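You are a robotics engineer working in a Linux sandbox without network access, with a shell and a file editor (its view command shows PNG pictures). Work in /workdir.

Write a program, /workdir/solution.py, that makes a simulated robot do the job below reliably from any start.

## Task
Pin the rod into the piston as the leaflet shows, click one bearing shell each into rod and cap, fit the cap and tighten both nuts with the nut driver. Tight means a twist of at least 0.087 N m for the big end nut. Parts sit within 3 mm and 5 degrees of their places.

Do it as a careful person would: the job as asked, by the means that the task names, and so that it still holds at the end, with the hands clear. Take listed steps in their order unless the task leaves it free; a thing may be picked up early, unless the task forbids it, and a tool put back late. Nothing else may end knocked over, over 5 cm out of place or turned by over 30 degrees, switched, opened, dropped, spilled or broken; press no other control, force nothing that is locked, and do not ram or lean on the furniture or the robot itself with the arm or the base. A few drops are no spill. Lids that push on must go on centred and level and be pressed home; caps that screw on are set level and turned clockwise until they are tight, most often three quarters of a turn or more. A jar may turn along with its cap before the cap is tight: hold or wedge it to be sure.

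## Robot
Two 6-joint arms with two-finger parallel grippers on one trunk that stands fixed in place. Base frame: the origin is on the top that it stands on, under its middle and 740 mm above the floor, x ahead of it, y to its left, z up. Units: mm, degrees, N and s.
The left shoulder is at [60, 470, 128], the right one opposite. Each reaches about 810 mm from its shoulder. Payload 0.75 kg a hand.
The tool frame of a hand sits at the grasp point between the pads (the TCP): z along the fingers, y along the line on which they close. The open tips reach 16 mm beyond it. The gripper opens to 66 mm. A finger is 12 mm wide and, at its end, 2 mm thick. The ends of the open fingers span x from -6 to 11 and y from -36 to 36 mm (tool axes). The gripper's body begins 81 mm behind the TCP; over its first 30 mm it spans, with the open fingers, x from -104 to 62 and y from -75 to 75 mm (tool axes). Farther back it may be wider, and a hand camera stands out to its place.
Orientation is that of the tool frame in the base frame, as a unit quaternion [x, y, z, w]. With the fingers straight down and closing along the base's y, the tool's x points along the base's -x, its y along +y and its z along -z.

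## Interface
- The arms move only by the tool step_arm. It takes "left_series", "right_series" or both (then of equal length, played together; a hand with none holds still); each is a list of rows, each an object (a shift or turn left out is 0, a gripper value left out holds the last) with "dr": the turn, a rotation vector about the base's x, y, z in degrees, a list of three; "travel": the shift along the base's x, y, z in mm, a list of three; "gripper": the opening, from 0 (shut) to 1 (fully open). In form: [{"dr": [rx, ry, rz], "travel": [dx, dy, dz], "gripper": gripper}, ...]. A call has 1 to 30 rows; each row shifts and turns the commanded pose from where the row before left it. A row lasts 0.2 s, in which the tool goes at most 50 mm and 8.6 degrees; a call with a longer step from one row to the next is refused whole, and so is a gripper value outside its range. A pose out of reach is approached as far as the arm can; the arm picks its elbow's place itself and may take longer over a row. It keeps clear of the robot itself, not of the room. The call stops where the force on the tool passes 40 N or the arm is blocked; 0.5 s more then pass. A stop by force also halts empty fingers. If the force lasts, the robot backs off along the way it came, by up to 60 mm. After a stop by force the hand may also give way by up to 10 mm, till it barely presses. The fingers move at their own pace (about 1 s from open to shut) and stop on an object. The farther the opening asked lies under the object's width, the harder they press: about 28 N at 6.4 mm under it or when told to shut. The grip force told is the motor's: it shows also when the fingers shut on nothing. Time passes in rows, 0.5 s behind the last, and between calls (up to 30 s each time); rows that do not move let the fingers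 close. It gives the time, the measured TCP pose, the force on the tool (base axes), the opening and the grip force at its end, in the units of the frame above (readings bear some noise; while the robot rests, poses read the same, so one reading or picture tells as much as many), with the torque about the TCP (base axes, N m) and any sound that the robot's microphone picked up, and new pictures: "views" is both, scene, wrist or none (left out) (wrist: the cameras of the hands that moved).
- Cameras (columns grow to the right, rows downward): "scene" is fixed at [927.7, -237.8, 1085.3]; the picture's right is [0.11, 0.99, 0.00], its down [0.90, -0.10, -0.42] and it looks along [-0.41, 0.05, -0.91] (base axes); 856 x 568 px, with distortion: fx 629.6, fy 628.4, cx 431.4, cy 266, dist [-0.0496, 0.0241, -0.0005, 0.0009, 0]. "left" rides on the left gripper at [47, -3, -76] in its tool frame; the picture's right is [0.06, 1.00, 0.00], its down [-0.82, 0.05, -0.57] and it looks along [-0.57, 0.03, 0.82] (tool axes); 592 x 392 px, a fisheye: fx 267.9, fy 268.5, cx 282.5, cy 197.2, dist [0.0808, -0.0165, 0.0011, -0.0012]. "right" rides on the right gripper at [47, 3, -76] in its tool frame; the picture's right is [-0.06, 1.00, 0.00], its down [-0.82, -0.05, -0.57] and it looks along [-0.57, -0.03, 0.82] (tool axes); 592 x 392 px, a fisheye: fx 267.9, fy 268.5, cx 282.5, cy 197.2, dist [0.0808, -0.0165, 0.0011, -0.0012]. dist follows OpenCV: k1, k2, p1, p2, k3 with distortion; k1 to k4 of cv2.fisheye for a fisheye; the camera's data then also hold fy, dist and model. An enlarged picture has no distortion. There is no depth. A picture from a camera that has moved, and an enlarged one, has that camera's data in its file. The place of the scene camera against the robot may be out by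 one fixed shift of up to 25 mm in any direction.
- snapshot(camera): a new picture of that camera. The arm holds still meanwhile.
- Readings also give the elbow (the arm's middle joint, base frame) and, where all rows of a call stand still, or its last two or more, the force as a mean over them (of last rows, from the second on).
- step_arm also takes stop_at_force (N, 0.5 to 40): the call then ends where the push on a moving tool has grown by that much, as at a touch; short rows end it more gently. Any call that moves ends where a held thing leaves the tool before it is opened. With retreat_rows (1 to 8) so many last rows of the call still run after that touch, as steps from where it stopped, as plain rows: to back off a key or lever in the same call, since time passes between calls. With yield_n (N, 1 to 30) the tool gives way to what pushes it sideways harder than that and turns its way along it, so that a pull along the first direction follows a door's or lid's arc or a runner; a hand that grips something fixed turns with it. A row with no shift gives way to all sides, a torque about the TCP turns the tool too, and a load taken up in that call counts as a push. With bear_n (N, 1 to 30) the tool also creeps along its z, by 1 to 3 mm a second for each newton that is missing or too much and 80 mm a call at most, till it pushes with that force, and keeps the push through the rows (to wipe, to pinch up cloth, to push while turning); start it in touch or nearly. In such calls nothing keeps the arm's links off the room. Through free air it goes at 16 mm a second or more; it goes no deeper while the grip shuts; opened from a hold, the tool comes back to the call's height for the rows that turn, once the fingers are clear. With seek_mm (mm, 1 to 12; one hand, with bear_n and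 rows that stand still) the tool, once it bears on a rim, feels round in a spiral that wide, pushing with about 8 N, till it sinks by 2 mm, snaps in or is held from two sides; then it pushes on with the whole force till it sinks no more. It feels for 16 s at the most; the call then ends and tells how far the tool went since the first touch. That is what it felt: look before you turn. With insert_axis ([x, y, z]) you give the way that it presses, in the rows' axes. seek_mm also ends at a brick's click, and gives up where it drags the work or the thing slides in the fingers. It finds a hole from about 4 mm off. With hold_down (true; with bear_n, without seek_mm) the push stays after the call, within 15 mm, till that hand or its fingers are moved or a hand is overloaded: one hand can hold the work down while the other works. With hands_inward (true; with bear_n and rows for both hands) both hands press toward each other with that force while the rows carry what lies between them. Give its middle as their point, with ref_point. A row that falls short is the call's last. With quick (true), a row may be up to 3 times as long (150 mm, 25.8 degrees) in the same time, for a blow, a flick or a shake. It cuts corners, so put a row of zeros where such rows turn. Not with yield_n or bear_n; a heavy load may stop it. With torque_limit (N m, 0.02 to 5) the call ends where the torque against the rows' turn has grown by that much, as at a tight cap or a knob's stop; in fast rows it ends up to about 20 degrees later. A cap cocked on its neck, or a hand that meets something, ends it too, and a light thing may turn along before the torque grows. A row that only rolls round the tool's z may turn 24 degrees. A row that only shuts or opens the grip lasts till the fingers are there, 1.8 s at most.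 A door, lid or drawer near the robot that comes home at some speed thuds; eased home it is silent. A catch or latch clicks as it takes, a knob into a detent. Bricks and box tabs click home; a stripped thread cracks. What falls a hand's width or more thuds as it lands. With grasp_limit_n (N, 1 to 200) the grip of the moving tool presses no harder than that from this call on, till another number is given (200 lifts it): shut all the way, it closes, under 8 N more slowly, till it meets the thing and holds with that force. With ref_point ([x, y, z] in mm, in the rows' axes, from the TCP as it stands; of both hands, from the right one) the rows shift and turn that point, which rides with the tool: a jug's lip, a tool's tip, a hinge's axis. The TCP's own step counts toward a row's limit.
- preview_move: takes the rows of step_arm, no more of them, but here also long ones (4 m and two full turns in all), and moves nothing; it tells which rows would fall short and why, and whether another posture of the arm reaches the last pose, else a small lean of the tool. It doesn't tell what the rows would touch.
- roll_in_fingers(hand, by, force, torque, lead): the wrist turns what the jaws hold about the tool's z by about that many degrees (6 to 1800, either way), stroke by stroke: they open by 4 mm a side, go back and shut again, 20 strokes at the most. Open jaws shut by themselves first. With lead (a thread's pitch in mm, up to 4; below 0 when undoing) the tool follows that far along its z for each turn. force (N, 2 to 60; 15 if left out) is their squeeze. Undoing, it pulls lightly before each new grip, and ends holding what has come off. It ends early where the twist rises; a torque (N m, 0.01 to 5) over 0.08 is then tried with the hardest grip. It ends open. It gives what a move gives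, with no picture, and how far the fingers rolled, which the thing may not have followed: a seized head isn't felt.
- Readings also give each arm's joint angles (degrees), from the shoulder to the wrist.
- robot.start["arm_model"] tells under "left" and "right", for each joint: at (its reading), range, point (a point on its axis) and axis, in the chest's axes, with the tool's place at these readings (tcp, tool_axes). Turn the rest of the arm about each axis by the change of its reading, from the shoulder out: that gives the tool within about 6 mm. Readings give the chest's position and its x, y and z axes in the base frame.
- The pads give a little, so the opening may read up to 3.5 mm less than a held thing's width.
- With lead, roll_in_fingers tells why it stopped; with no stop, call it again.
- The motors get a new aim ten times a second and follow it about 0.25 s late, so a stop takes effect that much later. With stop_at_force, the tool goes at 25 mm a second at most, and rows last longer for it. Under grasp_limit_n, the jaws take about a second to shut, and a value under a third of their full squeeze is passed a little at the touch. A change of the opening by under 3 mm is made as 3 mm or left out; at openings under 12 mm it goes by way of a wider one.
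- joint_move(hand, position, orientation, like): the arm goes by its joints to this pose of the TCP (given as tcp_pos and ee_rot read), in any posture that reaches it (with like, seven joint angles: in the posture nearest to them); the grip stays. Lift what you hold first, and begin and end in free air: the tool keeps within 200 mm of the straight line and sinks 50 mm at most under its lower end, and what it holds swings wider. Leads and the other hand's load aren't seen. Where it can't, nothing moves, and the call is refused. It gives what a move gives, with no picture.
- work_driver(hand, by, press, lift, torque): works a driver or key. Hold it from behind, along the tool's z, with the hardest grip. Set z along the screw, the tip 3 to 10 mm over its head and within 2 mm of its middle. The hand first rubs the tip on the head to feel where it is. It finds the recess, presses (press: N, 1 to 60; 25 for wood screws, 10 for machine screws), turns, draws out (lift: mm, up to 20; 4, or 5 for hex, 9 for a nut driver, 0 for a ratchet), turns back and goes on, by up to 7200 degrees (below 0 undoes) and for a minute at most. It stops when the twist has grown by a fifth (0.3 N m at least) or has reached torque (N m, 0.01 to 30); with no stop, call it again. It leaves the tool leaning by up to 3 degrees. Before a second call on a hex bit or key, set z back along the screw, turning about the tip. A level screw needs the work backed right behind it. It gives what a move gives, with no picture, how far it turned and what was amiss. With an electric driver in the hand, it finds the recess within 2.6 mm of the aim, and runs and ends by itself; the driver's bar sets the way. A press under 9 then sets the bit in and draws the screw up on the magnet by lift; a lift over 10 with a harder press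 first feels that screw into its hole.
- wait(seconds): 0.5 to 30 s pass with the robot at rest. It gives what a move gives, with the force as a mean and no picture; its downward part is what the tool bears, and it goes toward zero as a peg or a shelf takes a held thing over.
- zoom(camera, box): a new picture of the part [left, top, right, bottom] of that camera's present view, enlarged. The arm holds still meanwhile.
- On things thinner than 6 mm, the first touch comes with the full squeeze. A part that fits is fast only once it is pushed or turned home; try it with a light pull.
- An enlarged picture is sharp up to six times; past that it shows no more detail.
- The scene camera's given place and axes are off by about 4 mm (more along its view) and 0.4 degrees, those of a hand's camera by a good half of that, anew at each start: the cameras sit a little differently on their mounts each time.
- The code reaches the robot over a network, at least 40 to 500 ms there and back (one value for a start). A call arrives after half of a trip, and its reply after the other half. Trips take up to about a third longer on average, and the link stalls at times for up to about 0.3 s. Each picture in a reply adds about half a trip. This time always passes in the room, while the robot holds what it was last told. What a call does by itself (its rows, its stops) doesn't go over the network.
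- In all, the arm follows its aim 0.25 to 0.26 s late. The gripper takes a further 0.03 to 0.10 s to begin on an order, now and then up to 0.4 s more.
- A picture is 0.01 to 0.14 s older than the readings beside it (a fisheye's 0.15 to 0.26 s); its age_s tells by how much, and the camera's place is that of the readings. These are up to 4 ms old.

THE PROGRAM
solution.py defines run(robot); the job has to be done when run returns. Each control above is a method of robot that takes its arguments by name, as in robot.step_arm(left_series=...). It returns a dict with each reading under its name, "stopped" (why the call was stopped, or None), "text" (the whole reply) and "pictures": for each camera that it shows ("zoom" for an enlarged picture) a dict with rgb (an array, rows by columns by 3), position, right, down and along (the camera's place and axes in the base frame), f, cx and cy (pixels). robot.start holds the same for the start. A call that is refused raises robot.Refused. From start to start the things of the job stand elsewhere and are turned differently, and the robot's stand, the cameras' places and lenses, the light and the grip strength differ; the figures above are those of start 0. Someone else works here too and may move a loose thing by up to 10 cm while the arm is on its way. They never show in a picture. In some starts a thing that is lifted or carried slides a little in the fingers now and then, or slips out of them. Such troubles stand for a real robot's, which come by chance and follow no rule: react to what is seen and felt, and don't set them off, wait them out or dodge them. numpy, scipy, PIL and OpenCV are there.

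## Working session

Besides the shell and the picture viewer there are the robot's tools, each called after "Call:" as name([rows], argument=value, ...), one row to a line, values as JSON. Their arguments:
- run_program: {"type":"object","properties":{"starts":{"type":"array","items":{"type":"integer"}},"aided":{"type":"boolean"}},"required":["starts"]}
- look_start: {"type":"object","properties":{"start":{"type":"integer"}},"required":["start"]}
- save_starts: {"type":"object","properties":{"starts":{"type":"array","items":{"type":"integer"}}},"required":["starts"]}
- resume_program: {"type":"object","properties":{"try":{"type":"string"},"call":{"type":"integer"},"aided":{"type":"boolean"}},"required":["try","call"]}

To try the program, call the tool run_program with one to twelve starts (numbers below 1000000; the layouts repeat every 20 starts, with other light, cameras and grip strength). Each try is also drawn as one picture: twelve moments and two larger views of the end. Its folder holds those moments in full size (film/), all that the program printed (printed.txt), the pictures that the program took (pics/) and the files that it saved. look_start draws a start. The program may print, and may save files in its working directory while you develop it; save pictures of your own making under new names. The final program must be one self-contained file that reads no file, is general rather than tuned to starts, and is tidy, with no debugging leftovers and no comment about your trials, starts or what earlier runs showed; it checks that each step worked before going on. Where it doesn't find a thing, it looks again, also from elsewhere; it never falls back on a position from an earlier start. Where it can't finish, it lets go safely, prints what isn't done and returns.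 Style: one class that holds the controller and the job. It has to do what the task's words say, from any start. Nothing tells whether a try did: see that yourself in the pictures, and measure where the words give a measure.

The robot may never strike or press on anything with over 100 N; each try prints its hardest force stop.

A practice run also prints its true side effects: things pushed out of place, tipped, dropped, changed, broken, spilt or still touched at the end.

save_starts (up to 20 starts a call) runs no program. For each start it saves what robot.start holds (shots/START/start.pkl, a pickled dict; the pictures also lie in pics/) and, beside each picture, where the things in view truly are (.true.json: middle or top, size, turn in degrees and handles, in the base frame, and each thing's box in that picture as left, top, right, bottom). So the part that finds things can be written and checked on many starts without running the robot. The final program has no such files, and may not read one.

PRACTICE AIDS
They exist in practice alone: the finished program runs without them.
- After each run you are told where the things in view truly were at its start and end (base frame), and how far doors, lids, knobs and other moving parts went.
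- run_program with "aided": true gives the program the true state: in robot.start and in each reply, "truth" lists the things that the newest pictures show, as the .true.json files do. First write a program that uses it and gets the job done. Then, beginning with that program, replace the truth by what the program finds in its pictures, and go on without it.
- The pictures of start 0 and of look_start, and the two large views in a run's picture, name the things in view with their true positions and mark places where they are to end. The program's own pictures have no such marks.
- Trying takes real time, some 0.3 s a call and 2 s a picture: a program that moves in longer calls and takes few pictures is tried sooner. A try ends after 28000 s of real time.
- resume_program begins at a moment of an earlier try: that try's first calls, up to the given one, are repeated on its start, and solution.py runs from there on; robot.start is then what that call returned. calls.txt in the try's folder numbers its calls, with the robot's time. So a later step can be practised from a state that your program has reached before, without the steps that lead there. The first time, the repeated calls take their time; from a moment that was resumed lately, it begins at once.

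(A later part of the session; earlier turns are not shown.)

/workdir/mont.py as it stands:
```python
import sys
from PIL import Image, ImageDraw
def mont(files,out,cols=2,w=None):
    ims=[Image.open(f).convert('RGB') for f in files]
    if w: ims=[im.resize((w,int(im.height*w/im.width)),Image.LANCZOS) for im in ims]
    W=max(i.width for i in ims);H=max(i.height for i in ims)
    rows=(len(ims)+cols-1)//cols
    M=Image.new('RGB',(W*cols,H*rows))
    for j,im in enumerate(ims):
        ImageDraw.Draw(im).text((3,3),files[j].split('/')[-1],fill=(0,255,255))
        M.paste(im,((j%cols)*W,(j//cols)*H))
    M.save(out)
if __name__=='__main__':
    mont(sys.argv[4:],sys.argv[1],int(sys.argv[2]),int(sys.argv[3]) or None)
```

```bash
cd /workdir; cat dev/dv.py dev/off.py dev/x3.py dev/ed.py build.py; cat /tmp/d15.py; tail -60 runs/053_start0/log.txt
```

```text
"""dev wrapper: logging, checkpoints, overlays"""
import pickle, time, os, glob
from tools import *
from rec import Rec
import core
np.set_printoptions(precision=2,suppress=True,linewidth=200)
def describe(T):
    z=T[:3,2]; return 'tilt %.0f head %.0f'%(np.degrees(np.arccos(-z[2])),np.degrees(np.arctan2(z[1],z[0])))+' x '+str(T[:3,0])+' at '+str(T[:3,3].round(0))
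class Dev(PistonJob):
    overlays=True
    def log(s,*a):
        with open('log.txt','a') as f: print(f'[{s.robot.n-1} t{getattr(s,"t",0):.0f}]',*a,file=f)
    def take_in(s,r):
        s.t=r['t']; s.reply=r
        for l in r.get('text','').split('\n'):
            if any(w in l for w in ('sound','click','thud','crack','heard')): s.log('SOUND',l,repr(r.get('heard')))
        if r.get('stopped'): s.log('STOP',r['stopped'])
        return super().take_in(r)
    def match(s,*a,**o):
        s.last_fit=super().match(*a,**o); return s.last_fit
    def draw(s,views,names,marks,f=None,tag=''):
        th={n:Record(**vars(t)) for n,t in s.things.items()}
        if f:
            for n in f.poses: th[n].pose=f.poses[n]
        for v in views:
            order=[*names,*marks]; order+=[n for n in th if th[n].shape is not None and n not in order]
            B=[(th[n].shape if n in (*names,*marks) else blind(th[n].shape),world_pose(th,n)) for n in order]
            im=np.concatenate([v.picture['rgb'],overlay(v.picture,world_pose(th,v.carrier),B,1,6)],1)
            Image.fromarray(im).save(f'look_{s.robot.n-1:04d}_{v.carrier.split()[0]}{tag}.jpg',quality=88)
    def recognise(s,views,names,marks=('board',),**o):
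        t=time.process_time(); ok=super().recognise(views,names,marks,**o); f=s.last_fit
        s.log('look',' '.join(v.carrier.split()[0] for v in views),'ok' if not ok and f.share>0.6 else 'FAIL',' '.join(f'{n}:{a:.2f}/{b}' for n,(a,b) in f.match.items()),f'{time.process_time()-t:.1f}s')
        for k,n in enumerate(f.poses):
            if n!='scene camera' and np.abs(f.twists[6*k:6*k+6]).max()>0.6: s.log('     ',n,f.twists[6*k:6*k+6])
        if s.overlays: s.draw(views,names,marks,f)
        return ok
    def rediscover(s,views,name,*a,**o):
        t=time.process_time(); b=s.things.get(name); ok=super().rediscover(views,name,*a,**o)
        s.log('rediscover',name,ok,twist_of(inv(b.pose)@s.things[name].pose) if ok and b else '',f'{time.process_time()-t:.1f}s')
        if s.overlays and s.things.get(name): s.draw(views,[name],('board',),None,'_re')
        return ok
    def settle(s,side,goal,*a,**o):
        n=s.robot.n; m=super().settle(side,goal,*a,**o); s.log('settle',side,f'{m:.2f} in {s.robot.n-n}'); return m
    def fingers(s,side,gap,*a,**o):
        g=super().fingers(side,gap,*a,**o); s.log('fingers',side,gap,'->',g,'force',s.reply[side+'_gripper_force']); return g
    def move(s,side,goal,push=None):
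        a=s.arms[side]; aim=s.posture(side,goal); moves=aim-a.posture
        r=super().move(side,goal,push)
        if push is not None and np.any(push): s.log('   push',push,'miss',s.miss(side,goal,PAD),'at',apply(s.things[side].pose,PAD),'F',a.force)
        with open('moves.pkl','ab') as f: pickle.dump(dict(n=s.robot.n-1,side=side,aim=aim,moves=moves,push=push,cmd=posture_for(side,a.command),q=a.posture,bias=a.bias,play=a.play,held=[n for n in PARTS if n in s.things and s.holder(n)==side]),f)
        return r
    def choose(s,name,*a,**o):
        t=time.process_time(); c=super().choose(name,*a,**o)
        s.log('choose',name,[(x.taker[0]+x.way[0]+x.side[0],round(float(x.cost),1)) for x in sorted(s.choices,key=lambda x:x.cost)[:3]],c.first.width,c.last.width,describe(s.where(name)@c.first.poses[c.number]),f'{time.process_time()-t:.1f}s'); return c
    def advance(s,name,T,way,*a,**o):
        r=super().advance(name,T,way,*a,**o); s.log('advance',name,'to',T[:3,3],'short %.1f'%r,'off',twist_of(inv(T)@s.where(name))); return r
    def travel(s,side,goal,*a,**o):
        t=time.process_time(); n=s.robot.n; super().travel(side,goal,*a,**o); s.log('travel',side,describe(s.things[side].pose),f'{time.process_time()-t:.1f}s')
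    def save(s,tag):
        d={k:v for k,v in vars(s).items() if k not in('robot','reply','models','last_fit','choices')}
        pickle.dump(d,open(f'ck_{tag}.pkl','wb')); print('checkpoint',tag,'call',s.robot.n-1,f't {s.t:.0f}'); s.log('checkpoint',tag)
    def off(s,side,goal): return twist_of(inv(goal)@s.things[side].pose)
    def shot(s,camera,points=None,tag=''):
        v=s.view(camera,points); Image.fromarray(v.picture['rgb']).save(f'shot_{s.robot.n-1:04d}_{camera}{tag}.jpg',quality=90); return v
def begin(robot,ck=None):
    robot=Rec(robot); J=Dev(robot)
    if ck:
        d=pickle.load(open(ck,'rb')); vars(J).update(d)
        robot.n=int([l for l in open(os.path.dirname(ck)+'/log.txt') if 'checkpoint '+os.path.basename(ck)[3:-4] in l][0][1:].split()[0])+1
        for a in J.arms.values():
            if np.shape(getattr(a,'friction_doubt',0))!=(12,12): a.friction_doubt=FRICTION_DOUBT; a.bias=a.bias*0; a.play=a.play*0
        for n in J.things:
            if n in J.models: J.things[n].shape=J.models[n].shape
    return J
"""offline job from a checkpoint or a saved start"""
from dv import *
class Fake:
    n=0
    class Refused(Exception): pass
    def __init__(s,start): s.start=start
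    def snapshot(s,camera): return s.start
def fresh(start):
    os.chdir('/tmp'); J=Dev(Fake(pickle.load(open(f'/workdir/shots/{start}/start.pkl','rb')))); J.log=lambda *a:print(*a); return J
def offline(ck,start=0):
    J=fresh(start); vars(J).update(pickle.load(open(ck,'rb')))
    for a in J.arms.values():
        if np.shape(getattr(a,'friction_doubt',0))!=(12,12): a.friction_doubt=FRICTION_DOUBT
    for n in J.things:
        if n in J.models: J.things[n].shape=J.models[n].shape
    return J
def layout(k):
    """surveyed and parked"""
    f=f'/workdir/dev/cache/lay{k}.pkl'
    if not os.path.exists(f):
        J=fresh(k); J.survey(); os.makedirs('/workdir/dev/cache',exist_ok=True)
        pickle.dump((J.things['leaflet'].pose,J.things['scene camera'].pose,J.arms['left'].base),open(f,'wb'))
    J=fresh(k); L,C,B=pickle.load(open(f,'rb'))
    J.things['leaflet']=Record(pose=L,parent=None,shape=J.models['leaflet'].shape); J.put('scene camera',C,spread(1,0.1))
    B=inv(BOARD[k])
    for side in SIDES: J.arms[side].base=B; J.note_posture(side,PARKING[side].copy())
    return J
def why(J,side,T,gap,name):
    a=J.arms[side]; B=J.surroundings(side,(OTHER[side],name)); q=J.posture(side,T)
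    r=np.minimum(q-JOINT_RANGE[:,0],JOINT_RANGE[:,1]-q)
    return 'room %.0f(j%d) hand %.1f arm %.0f'%(r.min(),r.argmin(),clearance(T[None],hand_body(gap),B,30)[0],arm_clearance(side,q+a.offsets,a.base,B,60)[0])
def stage(J,n):
    """things as after step n"""
    J.things['piston'].pose=spin(2,180)
    if n>=2: J.things['rod'].pose=pose(166*Z)
    if n>=3: J.put('pin',pose(46*Z),spread(1,1),'piston')
    if n>=4: J.put('shell 1',np.eye(4),spread(1,1),'rod')
    if n>=5: J.put('shell 2',np.eye(4),spread(1,1),'cap')
    if n>=6: J.things['cap'].pose=pose(166*Z)@spin(0,180)
    return J
from dv import *
import traceback,re
def run(robot):
    J=begin(robot,f'/workdir/runs/049_start0/ck_over.pkl')
    try:
        J.put('cap',spin(0,180)@spin(2,180*(J.things['cap'].pose[0,0]<0)),spread(0.2,0.2),'rod')
        J.move('left',pose(10*Z)@J.things['left'].pose); J.loosened('nut 1')
        J.set_nut('left','nut 1',1); J.run_down('nut 1',1); J.save('nut1')
        N='driver'; S='left'
        g=grips(32,44,[(0,0,60)],(65,70,75),[90],9,spin(2,range(0,360,15)),rolls=[0])
        J.fetch(N,[g],[40*Z],J.stud(1,CAP_BOSS)@spin(2,[0,15,30,45]),[15*Z])
        _,T,angle=J.widest_arc([S],J.stud(1,CAP_BOSS+3),[inv(J.things[N].pose)],44,['rod'])
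        first=turn_of(T@J.things[N].pose)[2]; yaw=first-(first-turn_of(J.things['nut 1'].pose)[2]-30)%60
        J.log('arc',angle,first,yaw)
        above=lambda h: J.stud(1,J.things['nut 1'].pose[2,3]+NUT_HEIGHT+h)@spin(2,yaw)
        J.travel(S,J.tool_for(N,above(12))); J.look([S,'scene'],[N,'nut 1','cap']); J.yaw=yaw; J.arc=(first,angle); J.save('driver')
    except Exception: J.log(traceback.format_exc()[-700:])
def sub(f,a,b,n=1):
    f='/workdir/'+({'m':'src/b_models.py','c':'src/c_fit.py','d':'src/d_arm.py','e':'src/e_job.py','f':'src/f_steps.py','g':'src/g_leaflet.py','a':'src/a_geometry.py','dv':'dev/dv.py'}.get(f,f))
    s=open(f).read(); assert s.count(a)>=1,(f,a); assert n==0 or s.count(a)==1,('many',f,a); open(f,'w').write(s.replace(a,b))
def method(f,name,text):
    """replaces a method (or appends it)"""
    import re
    f='/workdir/'+({'e':'src/e_job.py','f':'src/f_steps.py','g':'src/g_leaflet.py'}.get(f,f)); s=open(f).read()
    m=re.search(r'^    def '+name+r'\(.*?(?=^\n    def |^\n    # ----|\Z)',s,re.S|re.M)
    text=text.strip('\n')+'\n'
    open(f,'w').write(s[:m.start()]+text+s[m.end():] if m else s+'\n'+text)
"""python build.py [final | SCRIPT]: concatenates src into dev/core.py; solution.py is the final file or a dev stub"""
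import sys,glob
src=''.join(open(f).read() for f in sorted(glob.glob('/workdir/src/*.py')))
open('/workdir/dev/core.py','w').write(src)
if len(sys.argv)>1:
    open('/workdir/solution.py','w').write(src if sys.argv[1]=='final' else "import sys; sys.path.insert(0,'/workdir/dev')\n"+open(f'/workdir/dev/{sys.argv[1]}.py').read())
import sys; sys.path.insert(0,'/workdir/dev')
from off import *
def pics(run,ck):
    C=load('/workdir/runs/'+run); fs=sorted(glob.glob(f'/workdir/runs/{run}/pics/*.png')); out=[]
    Z_=[c for c in C if c[1] in('zoom','snapshot')]; fs=fs[-len(Z_):]; last=C[0][3]; i=0
    for c in C:
        if 't' in c[3] and 'left_tcp_pos' in c[3]: last=c[3]
        if c[1] in('zoom','snapshot'): out.append((c[0],c[2]['camera'],fs[i],last)); i+=1
    return out
def cap(y1,x2,y2,a=17.5,b=21.6,top=29,boss=24):
    arch = prism(np.r_[[(a, -top), (b, -boss), (23.51, -boss)], arc(23.5, 0, -180, 25),[(-23.51, -boss), (-b, -boss), (-a, -top)]], 0, -10, 10, step=1)
    shapes = [trimmed(arch, (np.abs(arch.points[:, 1]) < 23.2) | (arch.points[:, 2] > -3))]
    for s in (-1, 1):
        bo = prism(both_sides([(10, 23.5), (10, y1), (x2, y2)]) * [1, s], 2, -boss, 0, step=1)
        hole = arc(3.45, count=16, centre=(0, s * STUD_Y))
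        shapes += [trimmed(bo, np.abs(bo.points[:, 1]) > 23.8), marking(hole, 2, 0, 1), marking(hole, 2, -boss, -1)]
    return joined(shapes)
if __name__=='__main__':
  V=[]
  for run,ck,want in (('051_start0','051_start0/ck_nut1.pkl',(434,435,437,449,501,583,584,586,590,624,626)),('048_start0','048_start0/ck_cap.pkl',(394,395))):
    J=offline('/workdir/runs/'+ck); J.log=lambda *a:0
    for n,cam,f,r in pics(run,ck):
        if n not in want: continue
        J.take_in(r); p=loadpic(f)
        th={'cap':Record(pose=J.where('rod')@spin(0,180),parent=None,shape=cap(34.9,5.9,39)),'cam':Record(pose=J.where(cam+' camera'),parent=None,shape=None)}
        for s in SIDES: th[s]=J.things[s]
        th['board']=J.things['board']
        v=Record(picture=p,carrier='cam',mount=np.eye(4))
        r=max((fit([v],th,['cap'],spread(1.5,1),{'cap'},s) for s in range(4)),key=lambda r:r.score); th['cap'].pose=r.poses['cap']; print(n,cam,r.match); V.append((v,th))
  def score(P):
    t=0
    for v,th in V:
        th['cap'].shape=cap(*P); r=fit([v],th,['cap'],spread(0.4,0.3),{'cap'}); t+=r.score
    return t
  P=[34.9,5.9,39,17.5,21.6,29,24]; b=score(P); print(b)
  for d in (0.5,0.25,0.12):
    for rep in range(2):
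      for k in range(7):
        for s in (-d,d):
            Q=list(P); Q[k]+=s; c=score(Q)
            if c>b: b,P=c,Q
    print(round(b),np.round(P,2))
[448 t706] look left ok cap:0.92/250 nut 1:1.00/146 board:0.89/127 rod:0.86/54 0.1s
[451 t710] look left ok cap:0.92/234 nut 1:0.99/141 board:0.87/115 rod:0.88/57 0.1s
[451 t710]       left [ 0.78  0.11  0.63 -0.03  0.08  0.14]
[451 t710] nut [-0.07 31.05 29.76  0.01 -0.08  9.61] 1984.4104388468527 [  0.72   1.24 165.22]
[452 t716]    back [ 0.63  1.3  -0.06]
[453 t721]    back [ 0.15  0.3  -0.37]
[454 t727]    back [ 1.04 -0.28  1.19]
[455 t733]    back [1.51 1.06 0.22]
[456 t738]    back [0.24 0.29 0.91]
[457 t738] look left FAIL cap:0.90/226 nut 1:0.45/60 board:0.86/106 rod:0.16/9 0.5s
[457 t738]       rod [ 0.79 -0.22  0.01 -0.16  0.1  -0.33]
[457 t738]       left [-0.62  0.28 -0.13 -0.09 -0.05  0.1 ]
[457 t738] look left FAIL cap:0.89/224 nut 1:0.44/63 board:0.87/107 rod:0.25/15 0.8s
[457 t738]       nut 1 [-0.04 -0.05  0.02  0.01 -0.03  7.04]
[457 t738]       rod [ 1.81  0.13 -0.22 -0.18  0.   -0.28]
[457 t738]       left [-0.63  0.28 -0.1  -0.08 -0.05  0.1 ]
[457 t738] nut [  -0.07   31.05   28.3     0.11    0.   -155.39] 1459.410969486907 [  0.72   1.24 165.22]
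[458 t746]    back [1.06 0.96 0.62]
[459 t751]    back [ 1.43  1.38 -0.17]
[460 t757]    back [ 0.77 -0.31 -0.21]
[461 t763]    back [-0.21  0.42  0.49]
[462 t768]    back [0.7  0.82 1.17]
[463 t768] look left ok cap:0.74/181 nut 1:0.71/99 board:0.89/107 rod:0.23/12 0.9s
[463 t768]       nut 1 [ 0.07  0.06 -0.24 -0.01  0.01 19.7 ]
[463 t768]       rod [ 1.92 -0.52 -0.22  0.09 -0.74 -0.23]
[463 t768] nut [-0.05 31.14 26.6  -0.04 -0.07 59.31] 846.8703236538487 [  2.64   0.72 165.01]
[464 t775]    back [ 0.99  1.28 -0.31]
[465 t781]    back [0.72 1.61 0.08]
[466 t786]    back [ 0.66 -0.94 -0.84]
[467 t792]    back [1.15 0.8  1.1 ]
[468 t798]    back [2.05 1.04 0.01]
[469 t798] look left FAIL cap:0.68/158 nut 1:0.59/85 board:0.92/108 rod:0.29/14 0.4s
[469 t798]       nut 1 [-0.06 -0.03  0.    0.01  0.    0.68]
[469 t798]       rod [-0.04 -1.82  0.02  0.08  0.02  0.06]
[469 t798] look left FAIL cap:0.93/216 nut 1:0.53/73 board:0.90/106 rod:0.28/13 0.7s
[469 t798]       nut 1 [  0.04  -0.01  -0.2    0.01   0.07 -19.13]
[469 t798]       rod [ 0.14 -1.75 -0.04  0.65  0.84  0.46]
[469 t798] nut [  -0.05   31.14   25.14    0.07   -0.05 -105.69] 321.8708111901618 [  2.64   0.72 165.01]
[470 t805]    back [ 0.13  0.45 -0.16]
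[471 t811]    back [1.   0.11 0.35]
[472 t811] look left ok cap:0.91/201 nut 1:0.64/86 board:0.91/107 rod:0.28/13 0.9s
[472 t811]       nut 1 [ 0.05  0.02 -0.26 -0.01  0.    4.36]
[472 t811]       rod [ 0.22 -1.67 -0.19  0.68  0.82  0.37]
[472 t811] nut [-0.02 31.19 24.3  -0.04 -0.08 48.67] 18.13860814611047 [  2.85  -0.96 164.84]
[473 t813] checkpoint nut1
[473 t813] choose driver [('ldl', 3.6), ('rdr', 22924.9)] 32 32 tilt 65 head -75 x [-0.11  0.41 -0.91] at [ 19. 285.  81.] 0.1s
[475 t822] travel left tilt 65 head -75 x [-0.11  0.41 -0.9 ] at [  7. 319.  95.] 0.3s
[476 t822] look left ok driver:0.76/96 board:0.94/565 0.1s
[476 t822]       driver [ 0.08  0.17 -0.02 -0.42 -0.04 -3.7 ]
[478 t824] look left ok driver:0.75/98 board:0.91/523 0.5s
[483 t831] settle left 0.72 in 5
[484 t832] fingers left 0 -> 30.0 force 28.1
[489 t837] look left ok driver:0.84/178 board:0.92/507 0.1s
[489 t837]       driver [-0.47  0.99  0.86  1.61  0.65 -0.09]
[489 t837] arc 40.0 84.99999999999999 78.66682748991974
[491 t846] travel left tilt 67 head 4 x [-0.39 -0.02 -0.92] at [ -3.  30. 274.] 0.2s
[493 t846] look left scene FAIL cap:0.94/402 nut 1:0.27/35 driver:0.66/223 board:0.91/663 1.0s
[493 t846] look left scene FAIL cap:0.94/407 nut 1:0.29/34 driver:0.70/242 board:0.91/665 1.4s
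[493 t846]       rod [-0.62  0.05  0.92 -0.16  0.35 -0.15]
[493 t846] checkpoint driver
```

```bash
cd /workdir; cat src/b_models.py src/c_fit.py
```

```text
# ---------------------------------------------------------------- the things of the job
# The world is the board's frame: its origin lies on the table under the piston's axis, x runs along
# the wrist pin away from the robot and y along the board towards the nut driver.

BOARD_TOP, PIN_HEIGHT, ROD_LENGTH, STUD_Y, STUD_TOP, CAP_BOSS, NUT_HEIGHT = 15.0, 46.0, 120.0, 31.0, 31.0, 24.0, 9.0
SHELL_BORE, PITCH = 21.2, 1.0
HOMES = {"piston": (0, 0, 0), "rod": (-70, -160, 151.6), "pin": (60, -150, 34.5), "cap": (-70, 160, 48),
         "shell 1": (60, -270, 46.1), "shell 2": (-40, -270, 46.1), "driver": (20, 280, BOARD_TOP)}
LOADS = {"piston": (3.4, 33), "rod": (4.0, -52), "pin": (0.8, 0), "cap": (1.6, -14), "driver": (0.6, 55)}  # N, and at which z
GROUND_BOXES = np.array([(-900, 900, -1200, 1200, -100, 0), (-170, 130, -340, 340, 0, BOARD_TOP)])


def both_sides(outline):
    outline = np.array(outline, float)
    return np.r_[outline, (outline * [-1, 1])[::-1]]


def mirrored(boxes, axis):
    """Boxes (x0, x1, y0, y1, z0, z1) together with their mirror images."""
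    boxes = np.array(boxes, float).reshape(-1, 3, 2)
    images = boxes.copy()
    images[:, axis] = -boxes[:, axis, ::-1]
    return np.r_[boxes, images].reshape(-1, 6)


def shifted(boxes, x, y):
    return np.array(boxes, float).reshape(-1, 6) + [x, x, y, y, 0, 0]


def blind(shape):
    """A solid that only hides what lies behind it."""
    return trimmed(shape, np.zeros(len(shape.points), bool))


def see_through(shape):
    """The edges of a solid, which hide nothing."""
    return Record(**dict(vars(shape), triangles=shape.triangles[:0], facing=shape.facing[:0]))


def model(shapes, boxes):
    """What a thing looks like, and the boxes that the hands keep out of."""
    return Record(shape=joined(shapes), boxes=np.array(boxes, float).reshape(-1, 6))


def board_model():
    def vee(width, mouth, top, bottom):
        return [(width, BOARD_TOP), (width, top), (mouth, top), (0, bottom), (-mouth, top), (-width, top),
                (-width, BOARD_TOP)]

    def at(name, *shapes):
        return moved(pose((*HOMES[name][:2], 0)), joined(shapes))

    shapes = [prism(rectangle(-170, 130, -340, 340), 2, 0, 13.5, step=4, bare=(0,)),
              marking(rectangle(108.8, 125, -85, 85), 2, 15.2, 1, step=3), block(-46, 46, -56, 56, 15, 29)]
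    for s in (-1, 1):
        shapes.append(prism(np.array([(40.2, 29), (56, 29), (56, 161), (44, 161), (40.2, 153)]) * [s, 1], 0, -22, 22))
        shapes += [prism(np.array([(11.2, 133), (22, 133), (22, 161), (15, 161), (11.2, 153)]) * [t, 1],
                         1, s * 32, s * 40.2) for t in (-1, 1)]
        shapes += [at("rod", block(-20.8, 20.8, s * 27.1, s * 39.7, 15, 129.3)),
                   at("pin", prism(vee(16.4, 8.3, 31, 23), 0, s * 12, s * 20))]
    shapes += [at("rod", block(-20.8, 20.8, -27.1, 27.1, 15, 42.7)), at("cap", block(-15.8, 15.8, -34.9, 34.9, 15, 18.3)),
               at("driver", block(-20, 20, -20, 20, 15, 45), marking(arc(8.65), 2, 45, 1))]
    shapes += [at(name, prism(vee(29.3, 21.2, 37, 16), 0, -6, 6)) for name in ("shell 1", "shell 2")]
    boxes = [[(-46, 46, -56, 56, 0, 29), (57, 63, 137, 143, 0, 20), (57, 63, 187, 193, 0, 20)],
             mirrored([(-22, 22, 40.2, 56, 0, 161), *mirrored([(11.2, 22, 32, 45, 133, 161)], 0)], 1),
             shifted([*mirrored([(-21, 21, 27, 40, 0, 130)], 1), (-21, 21, -40, 40, 0, 43)], *HOMES["rod"][:2]),
             shifted(mirrored([(12, 20, -16.4, 16.4, 0, 31)], 0), *HOMES["pin"][:2]),
             shifted((-16, 16, -35, 35, 0, 19), *HOMES["cap"][:2]),
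             shifted((-20, 20, -20, 20, 0, 45), *HOMES["driver"][:2])]
    boxes += [shifted((-6, 6, -29.3, 29.3, 0, 37), *HOMES[name][:2]) for name in ("shell 1", "shell 2")]
    return model(shapes, np.concatenate(boxes))


def piston_model():
    """It stands on its crown. A ring shuts the bore at -x, so the pin goes in at +x."""
    shapes = [lathe([(36, 15), (36, 30)], 2, count=48), marking(arc(7, centre=(0, PIN_HEIGHT)), 0, -28.8, -1)]
    for s in (-1, 1):
        boss = both_sides([(18, 30), (15.8, 55), (8, 62)])
        shapes += [see_through(prism(boss, 0, s * 10.9, s * 29)), blind(prism(boss, 0, s * 10.9, s * 27)),
                   marking(arc(10.15, centre=(0, PIN_HEIGHT)), 0, s * 29, s),
                   marking(arc(9.1, centre=(0, PIN_HEIGHT)), 0, s * 10.9, -s),
                   prism(np.r_[arc(36, 50.3, 129.7, 11), arc(31.8, 136.3, 43.7, 11)] * [1, s], 2, 30, 67)]
        webs = joined([block(s * 20, s * 22.9, t * 15, t * 24.5, 30, 56) for t in (-1, 1)])
        shapes.append(trimmed(webs, (webs.points[:, 2] > 55.9) & (np.abs(np.abs(webs.points[:, 1]) - 19) < 3.5)))
    return model(shapes, [(-35, 35, -10, 10, 15, 30), (-30, 30, -20, 20, 15, 30),
                          *mirrored([(10.9, 29, -16.5, 16.5, 15, 55), (10.9, 29, -11, 11, 15, 62),
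                                     (20, 23, -25, 25, 15, 56)], 0),
                          *mirrored([(-23, 23, 22, 29, 15, 67), (-14, 14, 29, 36, 15, 67), (-20, 20, 29, 33, 15, 67)], 1)])


def rod_model():
    """Its origin is the middle of the big end; z runs along the studs and x along the bores."""
    big_end = np.r_[[(12, -40.1), (26.3, -21.7), (39, -21.7), (39, 0)], arc(23.5, 0, -180, 25),
                    [(-39, 0), (-39, -21.7), (-26.3, -21.7), (-12, -40.1)]]
    shapes = [prism(big_end, 0, -10, 10, step=1), prism(both_sides([(12, -40.1), (8.1, -106.9)]), 0, -7, 7),
              lathe([(15.5, -10), (15.5, 10)], 0, (0, -ROD_LENGTH), step=1)]
    for s in (-1, 1):
        shapes += [lathe([(3, 0), (3, STUD_TOP - 1), (2, STUD_TOP)], 2, (0, s * STUD_Y), 16, step=0.7, crease=50),
                   marking(arc(9.1, centre=(0, -ROD_LENGTH)), 0, s * 10, s)]
    return model(shapes, [(-10, 10, -15.5, 15.5, -135.5, -104.5), (-7, 7, -11, 11, -105, -40),
                          (-10, 10, -22, 22, -40, -22),
                          *mirrored([(-10, 10, 22, 39, -22, 0), (-3, 3, 28, 34, 0, STUD_TOP)], 1)])


def cap_model():
    """Its origin is the middle of its bore; z points out of the split face."""
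    arch = prism(np.r_[[(17.5, -29), (21.5, -24), (23.51, -24)], arc(23.5, 0, -180, 25),
                       [(-23.51, -24), (-21.5, -24), (-17.5, -29)]], 0, -10, 10, step=1)
    shapes = [trimmed(arch, (np.abs(arch.points[:, 1]) < 23.2) | (arch.points[:, 2] > -3))]
    for s in (-1, 1):
        boss = prism(both_sides([(10, 23.5), (10, 35), (5, 39)]) * [1, s], 2, -CAP_BOSS, 0, step=1)
        hole = arc(3.45, count=16, centre=(0, s * STUD_Y))
        shapes += [trimmed(boss, np.abs(boss.points[:, 1]) > 23.8), marking(hole, 2, 0, 1), marking(hole, 2, -CAP_BOSS, -1)]
    return model(shapes, [(-10, 10, -21, 21, -29, -22), *mirrored([(-10, 10, 21, 39, -CAP_BOSS, 0)], 1)])


def shell_model():
    """It lies in its frame as the cap does."""
    return model([prism(np.r_[arc(23.5, 0, -180, 25), arc(SHELL_BORE, -180, 0, 25)], 0, -10.2, 10.2, step=1)]
                 + [marking(rectangle(-10.2, 10.2, s * SHELL_BORE, s * 22.3), 2, 0, 1, step=1) for s in (-1, 1)],
                 [(-10.2, 10.2, -15, 15, -23.5, -SHELL_BORE), *mirrored([(-10.2, 10.2, 17, 23.5, -16, 0)], 1)])


def pin_model():
    return model([lathe([(7.6, -28), (9, -25.75), (9, 25.75), (7.6, 28)], 0, step=1, crease=50)]
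                 + [marking(arc(5.43), 0, s * 28, s) for s in (-1, 1)], (-28, 28, -9, 9, -9, 9))


def hexagon(across, height):
    """Its flats face along x."""
    return lift(arc(across / np.sqrt(3), 30, 390, 6), 2, height)


def nut_model():
    return model([loft([hexagon(10, 0), hexagon(10, NUT_HEIGHT)], step=0.5),
                  marking(arc(3.1, count=24), 2, NUT_HEIGHT, 1, step=0.5)], (-5, 5, -5.5, 5.5, 0, NUT_HEIGHT))


def driver_model():
    """Its origin is the mouth of the socket, whose corners point along x; z runs up to the handle."""
    lobes = arc(1, count=36) * (1 - 0.07 * np.cos(np.radians(np.arange(36) * 60)))[:, None]
    handle = [lift(lobes * r, 2, z) for r, z in ((8.5, 39.2), (14.9, 45.9), (14.9, 91.8), (11.4, 98))]
    return model([loft(handle, crease=40, bare=(1, 2)), lathe([(4.3, 18.4), (4.3, 39.2)], 2, bare=(0,)),
                  lathe([(7.8, 0), (7.8, 18.4), (6.3, 19.9)], 2, step=1, crease=60)],
                 [(-15, 15, -15, 15, 39, 98), (-7.5, 7.5, -7.5, 7.5, 0, 39)])


def leaflet_model():
    """Its frame lies in its face: the origin is the middle of the foot edge and z runs up the page."""
    card = block(-2, 0, -210, 210, 0, 304, step=6)
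    return model([trimmed(card, card.points[:, 0] > -0.5), marking(rectangle(-202, 202, 7, 273), 0, 0.1, 1, step=8)],
                 [(-8, 0, -210, 210, 0, 304), (-90, 0, -210, 210, 0, 130)])


LEAFLET_LEAN = pose((96, 0, 1), (0, -29.5, 0))


# ---------------------------------------------------------------- the hand, in the tool's axes

PAD = np.array([3.3, 0, 16.1])
FINGER_SECTIONS = [(16.1, -1.6, 8.2, 0, 0.8), (0, -7.3, 11.3, 1.7, 7.1), (-25, -16.4, 16.4, 4.3, 19.7),
                   (-40, -21.8, 19, 5.8, 26), (-46, -24, 24, 6.4, 42), (-76, -30, 22, 9, 42)]
FINGER_EDGES = [((8.23, 0.05, 16.43), (-1.6, -0.19, 15.83)), ((-1.6, -0.19, 15.83), (-19.2, 4.72, -32.8)),
                ((9.48, -0.06, 13.9), (15.86, 17.55, -20.9)), ((1.7, 1.9, -2.2), (-10.5, 5.24, -36.3)),
                ((2.1, 1.86, -1.8), (6.01, 4.0, -22.6)), ((9.0, 0.5, 12.3), (15.3, 4.08, -20.9))]
PALM_BOXES = np.array([(-22, 22, -76, 76, -111, -76), (34, 63, -17, 17, -98, -66), (-119, -60, -28, 28, -146, -89),
                       (-62, 36, -26, 26, -200, -105)], float)
CAMERA_MOUNTS = {"left": pose((47.1, -2.8, -75.5), (-28.07, -26.4, 83.6)),
                 "right": pose((46.94, 2.83, -76.07), (-26.84, -28.52, 90.2))}


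def finger_rings(gap, side):
    return np.array([lift(rectangle(x0, x1, side * (gap / 2 + y0), side * (gap / 2 + y1)), 2, z)
                     for z, x0, x1, y0, y1 in FINGER_SECTIONS])


def hand_boxes(gap):
    fingers = [(b[1], b[2], gap / 2 + a[3], gap / 2 + b[4], b[0], a[0])
               for a, b in zip(FINGER_SECTIONS, FINGER_SECTIONS[1:])]
    return np.r_[PALM_BOXES, mirrored(fingers, 1)]


@functools.cache
def hand_shape(gap):
    """The hand as something that hides things."""
    return blind(joined([loft(finger_rings(gap, s) * [1.04, 1, 1] + [0, 0, 0.6], step=99) for s in (-1, 1)]
                        + [block(*box, step=99) for box in PALM_BOXES[[0, 2, 3]]]))


def finger_lines(gap):
    """The edges of the fingers that the hand's own camera always sees."""
    lines = np.array([(np.array(line) + [0, gap / 2, 0]) * [1, s, 1] for line in FINGER_EDGES for s in (-1, 1)])
    shape = edge_points(np.concatenate([lines, np.tile(X, (len(lines), 2, 1))], 1), 1.0, 0)
    shape.left = shape.right = unit(CAMERA_MOUNTS["left"][:3, 3] - shape.points)
    shape.sharp[:] = True
    return shape


# ---------------------------------------------------------------- fitting things to pictures
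# Things form a tree: each has a pose in the frame of its parent (None is the world) and a shape. A view
# is a picture with the name of what carries its camera and the camera's pose on that.

def lineage(things, name):
    return [] if name is None else [name] + lineage(things, things[name].parent)


def world_pose(things, name):
    return functools.reduce(np.matmul, [things[n].pose for n in lineage(things, name)[::-1]], np.eye(4))


def spread(shift, turn):
    """A covariance from the doubts in mm and in degrees, each one number or three."""
    return np.diag(np.r_[np.broadcast_to(shift, 3), np.broadcast_to(turn, 3)].astype(float) ** 2)


def carried(T):
    """The matrix that turns a small twist in a frame into the same move, told in the frame T of it."""
    R = T[:3, :3].T
    out = np.kron(np.eye(2), R)
    out[:3, 3:] = R @ np.cross(np.eye(3), T[:3, 3]).T * np.pi / 180
    return out


def edge_rows(views, things, free, used, spacing):
    """For each view, the model edges that it should show and how they move with the free things."""
    names = [name for name in things if things[name].shape is not None]
    places = {name: world_pose(things, name) for name in things}
    out = []
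    for view in views:
        camera = places[view.carrier] @ view.mount
        bodies = [(things[n].shape if n in used else blind(things[n].shape), places[n]) for n in names]
        rows = []
        for name, index in zip(names, visible_edges(view.picture, camera, bodies, spacing)):
            if not len(index):
                continue
            shape, L = things[name].shape, inv(camera) @ places[name]
            pixels, normals = edge_pixels(view.picture, L, shape, index)
            local, points = apply(L, shape.points[index]), apply(places[name], shape.points[index])
            slope = np.stack([((project(view.picture, local + 0.01 * e) - pixels) * normals).sum(1) * 100
                              for e in camera[:3, :3]], 1)
            J = [np.zeros((len(index), 0))]
            for mover in free:
                sign = (mover in lineage(things, name)) - (mover in lineage(things, view.carrier))
                R, arm = places[mover][:3, :3], points - places[mover][:3, 3]
                J += [sign * slope @ R, sign * np.cross(arm, slope) @ R * np.pi / 180]
            rows.append((pixels, normals, np.concatenate(J, 1), np.full(len(index), name, object)))
        if rows:
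            out.append((view.picture, *map(np.concatenate, zip(*rows))))
    return out


def edge_evidence(rows, reach):
    """The edges found near the model's: offsets, how good each is, the Jacobian and the owners."""
    found = [edge_candidates(picture, pixels, normals, reach, 3 + reach // 8) for picture, pixels, normals, _, _ in rows]
    offsets, strength = map(np.concatenate, zip(*found))
    quality = np.minimum(strength / 3.5, 1) ** 2 * (strength / np.maximum(strength.max(1, keepdims=True), 1e-6)) ** 0.3
    return offsets, quality, np.concatenate([r[3] for r in rows]), np.concatenate([r[4] for r in rows])


def settle_on_edges(offsets, quality, J, starts, widths, pull, stiffness):
    """Robust fits from several starts at once, against a prior at pull: moves, scores and precisions."""
    x, every = starts, np.arange(len(J))
    outer = (J[:, :, None] * J[:, None, :]).reshape(len(J), -1)
    offsets, quality = offsets.astype(np.float32), quality.astype(np.float32)
    for share in (0.5, 0.3, 0.2, 0.12, 0.07, 0.03, 0, 0):
        scale = np.maximum(share * widths, 1.1).astype(np.float32)
        miss = (offsets - (x @ J.T).astype(np.float32)[:, :, None]) / scale[:, None]
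        weight = quality / (1 + miss * miss) ** 2
        chosen = weight.argmax(2)
        weight = weight.max(2)
        trust = weight / (3 * scale ** 2)
        precision = (trust @ outer).reshape(len(x), J.shape[1], -1) + stiffness
        x = np.linalg.solve(precision, ((trust * offsets[every, chosen]) @ J + stiffness @ pull)[..., None])[..., 0]
    return x, weight.sum(1) / 2 - ((x - pull) @ stiffness * (x - pull)).sum(1) / 2, precision


def fit(views, things, free, prior, used, seed=0, tries=40):
    """Fits the free things to the pictures' edges; prior is the covariance of their twists, each in its own frame.

    Only the edges of the used things count, and a seed above 0 begins at a random place. Returns the poses, their
    twists and covariance, a score and, for each used thing, the share and the number of edge points that met an edge.
    """
    stiffness, doubt, dice = np.linalg.inv(prior), prior, np.random.default_rng(seed)
    expected = {name: things[name].pose for name in free}
    things = {name: Record(**vars(thing)) for name, thing in things.items()}
    result = Record(covariance=prior, score=0.0, match={})
    if seed:
        doubt = prior / 2
        for name, twist in zip(free, dice.multivariate_normal(np.zeros(len(prior)), prior).reshape(-1, 2, 3)):
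            things[name].pose = things[name].pose @ pose(*twist)
    for _ in range(5):
        rows = edge_rows(views, things, free, used, 4.0)
        if not rows:
            break
        J = np.concatenate([r[3] for r in rows])
        widths = np.sqrt((J @ doubt * J).sum(1))
        reach = int(np.clip(2.5 * np.percentile(widths, 80), 4, 48))
        offsets, quality, J, owners = edge_evidence(rows, reach)
        pull = np.concatenate([twist_of(inv(things[name].pose) @ expected[name]) for name in free])
        starts = dice.multivariate_normal(np.zeros(len(pull)), doubt, tries if reach > 5 else 1, check_valid="ignore")
        starts[0] = 0
        moves, scores, precisions = settle_on_edges(offsets, quality, J, starts, widths, pull, stiffness)
        best = scores.argmax()
        for k, name in enumerate(free):
            things[name].pose = things[name].pose @ pose(*moves[best, 6 * k:6 * k + 6].reshape(2, 3))
        met = ((np.abs(offsets - (J @ moves[best])[:, None]) < 1.3) & (quality > 0.25)).any(1)
        result = Record(covariance=np.linalg.inv(precisions[best]), score=float(scores[best]),
                        match={name: (float(met[owners == name].mean()), int(met[owners == name].sum()))
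                               for name in set(owners)})
        if reach <= 6 and np.percentile(np.abs(J @ moves[best]), 90) < 1.5:
            break
        doubt = 0.05 * doubt + 0.05 * np.outer(moves[best], moves[best]) + result.covariance
    result.poses = {name: things[name].pose for name in free}
    result.twists = np.concatenate([twist_of(inv(expected[name]) @ things[name].pose) for name in free])
    return result


def edge_maps(picture, tolerance):
    """For eight directions, how clearly an edge with that normal passes near each pixel."""
    tones = edge_image(picture)
    gx, gy = (cv2.Sobel(tones, cv2.CV_32F, *order) / 8 for order in ((1, 0), (0, 1)))
    xx, xy, yy = (cv2.GaussianBlur(p.mean(2), (0, 0), 1) for p in (gx * gx, gx * gy, gy * gy))
    maps = []
    for angle in np.arange(8) * np.pi / 8:
        c, s = np.float32([np.cos(angle), np.sin(angle)])
        power = np.maximum(c * c * xx + 2 * c * s * xy + s * s * yy, 0)
        edge = np.minimum(np.sqrt(power) / 6, 1) * (power / (xx + yy + 0.5)) ** 5
        edge = cv2.GaussianBlur(cv2.dilate(edge, np.ones((2 * tolerance + 1,) * 2)), (0, 0), 0.6 * tolerance + 0.3)
        edge = edge - 0.7 * cv2.blur(edge, (12 * tolerance + 13,) * 2)
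        edge[[0, -1]], edge[:, [0, -1]] = 0, 0
        maps.append(edge)
    return np.array(maps)


def search_plane(picture, camera, shape, base, xs, ys, yaws, tolerance, count, covers=(), points=200):
    """The best few places for a shape that stands at pose(x, y, yaw) @ base, in a picture without distortion."""
    maps = edge_maps(picture, tolerance)
    height, width = maps.shape[1:]
    K = np.array([[picture["f"], 0, picture["cx"]], [0, picture.get("fy", picture["f"]), picture["cy"]], [0, 0, 1]])
    grid = np.stack(np.meshgrid(xs, ys, [0]), -1).reshape(-1, 3).astype(float)
    middle = grid.mean(0)
    offsets = ((grid - middle) @ camera[:3, :3] @ K.T).astype(np.float32)
    everywhere = dict(picture, rgb=np.zeros((9999, 9999, 0)), cx=5000, cy=5000)
    scores = []
    for yaw in yaws:
        T = pose(middle, (0, 0, yaw)) @ base
        index = visible_edges(everywhere, camera, [(shape, T), *covers], 2.0 * tolerance)[0]
        index = index[::len(index) // points + 1]
        normals = edge_pixels(picture, inv(camera) @ T, shape, index)[1]
        bins = np.round(np.arctan2(normals[:, 1], normals[:, 0]) * 8 / np.pi).astype(int) % 8
        u, v, w = (apply(inv(camera) @ T, shape.points[index]) @ K.T).astype(np.float32).T[:, :, None] + offsets.T[:, None]
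        w = np.maximum(w, 1)
        column, row = (u / w + 0.5).clip(0, width - 1).astype(int), (v / w + 0.5).clip(0, height - 1).astype(int)
        scores.append(maps[bins[:, None], row, column].sum(0) / max(len(index), 1))
    scores = np.array(scores).reshape(len(yaws), len(ys), len(xs))
    peaks = np.argwhere(scores == maximum_filter(scores, 5))
    peaks = peaks[np.argsort(-scores[tuple(peaks.T)])[:count]]
    return [(pose((xs[i], ys[j], 0), (0, 0, yaws[k])) @ base, float(scores[k, j, i])) for k, j, i in peaks]


def brass_spots(picture, camera, height):
    """The places at this height where something small and brass coloured shows, the clearest first."""
    red, green, blue = np.log(picture["rgb"].astype(np.float32) + 10).transpose(2, 0, 1)
    brass = green - blue - 2 * np.maximum(red - green - 0.38, 0) - np.maximum(green - red, 0)
    grid = np.stack(np.meshgrid(np.arange(-300, 230, 1.5), np.arange(-460, 460, 1.5), [height]), -1)[:, :, 0]
    local = apply(inv(camera), grid)
    pixels = project(picture, local).reshape(*grid.shape[:2], 2).astype(np.float32)
    pixels[unit(local)[..., 2] < 0.5] = -9
    flat = cv2.remap(brass, pixels, None, cv2.INTER_LINEAR, borderMode=cv2.BORDER_REPLICATE)
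    flat = cv2.GaussianBlur(flat, (0, 0), 1.5)
    score = flat - cv2.morphologyEx(flat, cv2.MORPH_OPEN, cv2.getStructuringElement(cv2.MORPH_ELLIPSE, (17, 17)))
    score = np.minimum(score, flat - np.median(flat[90:520, 90:280]))
    score[((pixels < 2) | (pixels > np.array(picture["rgb"].shape[1::-1]) - 3)).any(2)] = 0
    peaks = (score == maximum_filter(score, 11)) & (score > 0.12)
    return sorted(zip(score[peaks], grid[peaks]), key=lambda spot: -spot[0])


def straightened(picture):
    """The scene picture without its lens distortion."""
    K = np.array([[picture["f"], 0, picture["cx"]], [0, picture.get("fy", picture["f"]), picture["cy"]], [0, 0, 1]])
    flat = {key: value for key, value in picture.items() if key not in ("dist", "model", "tones")}
    return dict(flat, rgb=cv2.undistort(np.ascontiguousarray(picture["rgb"]), K, np.array(picture.get("dist", np.zeros(5)))))
```

```bash
cd /workdir; python mont.py pics/m.png 1 900 runs/053_start0/look_0451_left.jpg runs/053_start0/look_0457_left.jpg runs/053_start0/look_0472_left.jpg; cat src/a_geometry.py | head -150
```

```text
import functools
import itertools
from types import SimpleNamespace as Record

import cv2
import numpy as np
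from scipy.linalg import block_diag
from scipy.ndimage import maximum_filter
from scipy.spatial.transform import Rotation

X, Y, Z = np.eye(3)


# ---------------------------------------------------------------- poses

def pose(shift=(0, 0, 0), turn=(0, 0, 0)):
    """A 4 x 4 pose from a shift (mm) and a rotation vector (degrees)."""
    out = np.eye(4)
    out[:3, :3] = cv2.Rodrigues(np.radians(np.asarray(turn, float)))[0]
    out[:3, 3] = shift
    return out


def frame(origin, x, y, z):
    out = np.eye(4)
    out[:3] = np.array([x, y, z, origin], float).T
    return out


def inv(T):
    out = np.eye(4)
    out[:3, :3] = T[:3, :3].T
    out[:3, 3] = -T[:3, :3].T @ T[:3, 3]
    return out


def apply(T, points):
    return np.asarray(points, float) @ T[:3, :3].T + T[:3, 3]


def turn_of(T):
    """The rotation vector of a pose, in degrees."""
    return Rotation.from_matrix(T[:3, :3]).as_rotvec(degrees=True)


def twist_of(T):
    """The six numbers from which pose() makes T."""
    return np.r_[T[:3, 3], turn_of(T)]


def unit(v):
    v = np.asarray(v, float)
    return v / np.maximum(np.linalg.norm(v, axis=-1, keepdims=True), 1e-12)


def norm(v):
    return float(np.linalg.norm(v))


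# ---------------------------------------------------------------- shapes

def loft(rings, step=1.5, bare=(), crease=24):
    """A solid through rings of corners: its faces as triangles and points along its edges.

    Rings listed in bare give no edges; edges flatter than crease degrees count as outline only.
    """
    rings = np.array(rings, float)
    along = rings[-1].mean(0) - rings[0].mean(0)
    middle = rings[len(rings) // 2]
    if np.cross(middle, np.roll(middle, -1, 0)).sum(0) @ along < 0:
        rings = rings[:, ::-1]
    ahead = np.roll(rings, -1, 1)
    sides = unit(np.cross(ahead[1:] - rings[:-1], rings[1:] - ahead[:-1]))
    count = rings.shape[1]
    ends = [sign * unit(np.cross(rings[k], ahead[k]).sum(0)) for k, sign in ((0, -1), (-1, 1))]
    normals = np.concatenate([[np.tile(ends[0], (count, 1))], sides, [np.tile(ends[1], (count, 1))]])
    hubs = [np.tile(rings[k].mean(0), (count, 1)) for k in (0, -1)]
    triangles = np.concatenate([
        np.stack([rings[:-1], ahead[:-1], ahead[1:]], 2).reshape(-1, 3, 3),
        np.stack([rings[:-1], ahead[1:], rings[1:]], 2).reshape(-1, 3, 3),
        np.stack([hubs[0], ahead[0], rings[0]], 1), np.stack([hubs[1], rings[-1], ahead[-1]], 1)])
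    facing = np.concatenate([sides.reshape(-1, 3)] * 2 + [normals[0], normals[-1]])
    shown = [k for k in range(len(rings)) if k not in bare]
    edges = np.concatenate([
        np.stack([rings, ahead, normals[:-1], normals[1:]], 2)[shown].reshape(-1, 4, 3),
        np.stack([rings[:-1], rings[1:], sides, np.roll(sides, 1, 1)], 2).reshape(-1, 4, 3)])
    return edge_points(edges, step, crease, triangles, facing)


def edge_points(edges, step, crease, triangles=np.zeros((0, 3, 3)), facing=np.zeros((0, 3))):
    """A shape from edges given as start, end and the normals of the two faces that meet there."""
    counts = np.maximum(1, np.round(np.linalg.norm(edges[:, 1] - edges[:, 0], axis=1) / step)).astype(int)
    a, b, left, right = np.repeat(edges, counts, 0).transpose(1, 0, 2)
    share = np.concatenate([(np.arange(n) + 0.5) / n for n in counts])[:, None]
    return Record(points=a + (b - a) * share, tangents=unit(b - a), left=left, right=right,
                  sharp=(left * right).sum(1) < np.cos(np.radians(crease)),
                  triangles=triangles, facing=facing)


def lift(outline, axis, height):
    """Flat corners as points in the plane at this height along axis 0, 1 or 2."""
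    return np.insert(np.asarray(outline, float), axis, height, axis=1)


def prism(outline, axis, low, high, **options):
    return loft([lift(outline, axis, low), lift(outline, axis, high)], **options)


def rectangle(u0, u1, v0, v1):
    return np.array([(u0, v0), (u1, v0), (u1, v1), (u0, v1)], float)


def block(x0, x1, y0, y1, z0, z1, **options):
    return prism(rectangle(x0, x1, y0, y1), 2, z0, z1, **options)


def arc(radius, start=0, end=360, count=32, centre=(0, 0)):
    angles = np.radians(np.linspace(start, end, count, endpoint=abs(end - start) < 360))
    return np.c_[np.cos(angles), np.sin(angles)] * radius + centre


def lathe(profile, axis, centre=(0, 0), count=32, **options):
    """A turned solid from (radius, height) pairs."""
    return loft([lift(arc(r, count=count, centre=centre), axis, h) for r, h in profile], **options)


def marking(outline, axis, height, side, step=1.5):
    """A closed line on a face, such as the rim of a hole."""
    ring = lift(outline, axis, height)
    normal = np.tile(np.eye(3)[axis] * side, (len(ring), 1))
    shape = edge_points(np.stack([ring, np.roll(ring, -1, 0), normal, normal], 1), step, 0)
    shape.sharp[:] = True
    return shape


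def moved(T, shape):
    R = T[:3, :3].T
    return Record(points=apply(T, shape.points), tangents=shape.tangents @ R, left=shape.left @ R,
                  right=shape.right @ R, sharp=shape.sharp, triangles=apply(T, shape.triangles),
                  facing=shape.facing @ R)


def joined(shapes):
    return Record(**{key: np.concatenate([vars(s)[key] for s in shapes]) for key in vars(shapes[0])})


def trimmed(shape, keep):
    """The same solid with only some of its edge points."""
    return Record(**{key: value if key in ("triangles", "facing") else value[keep]
                     for key, value in vars(shape).items()})
```

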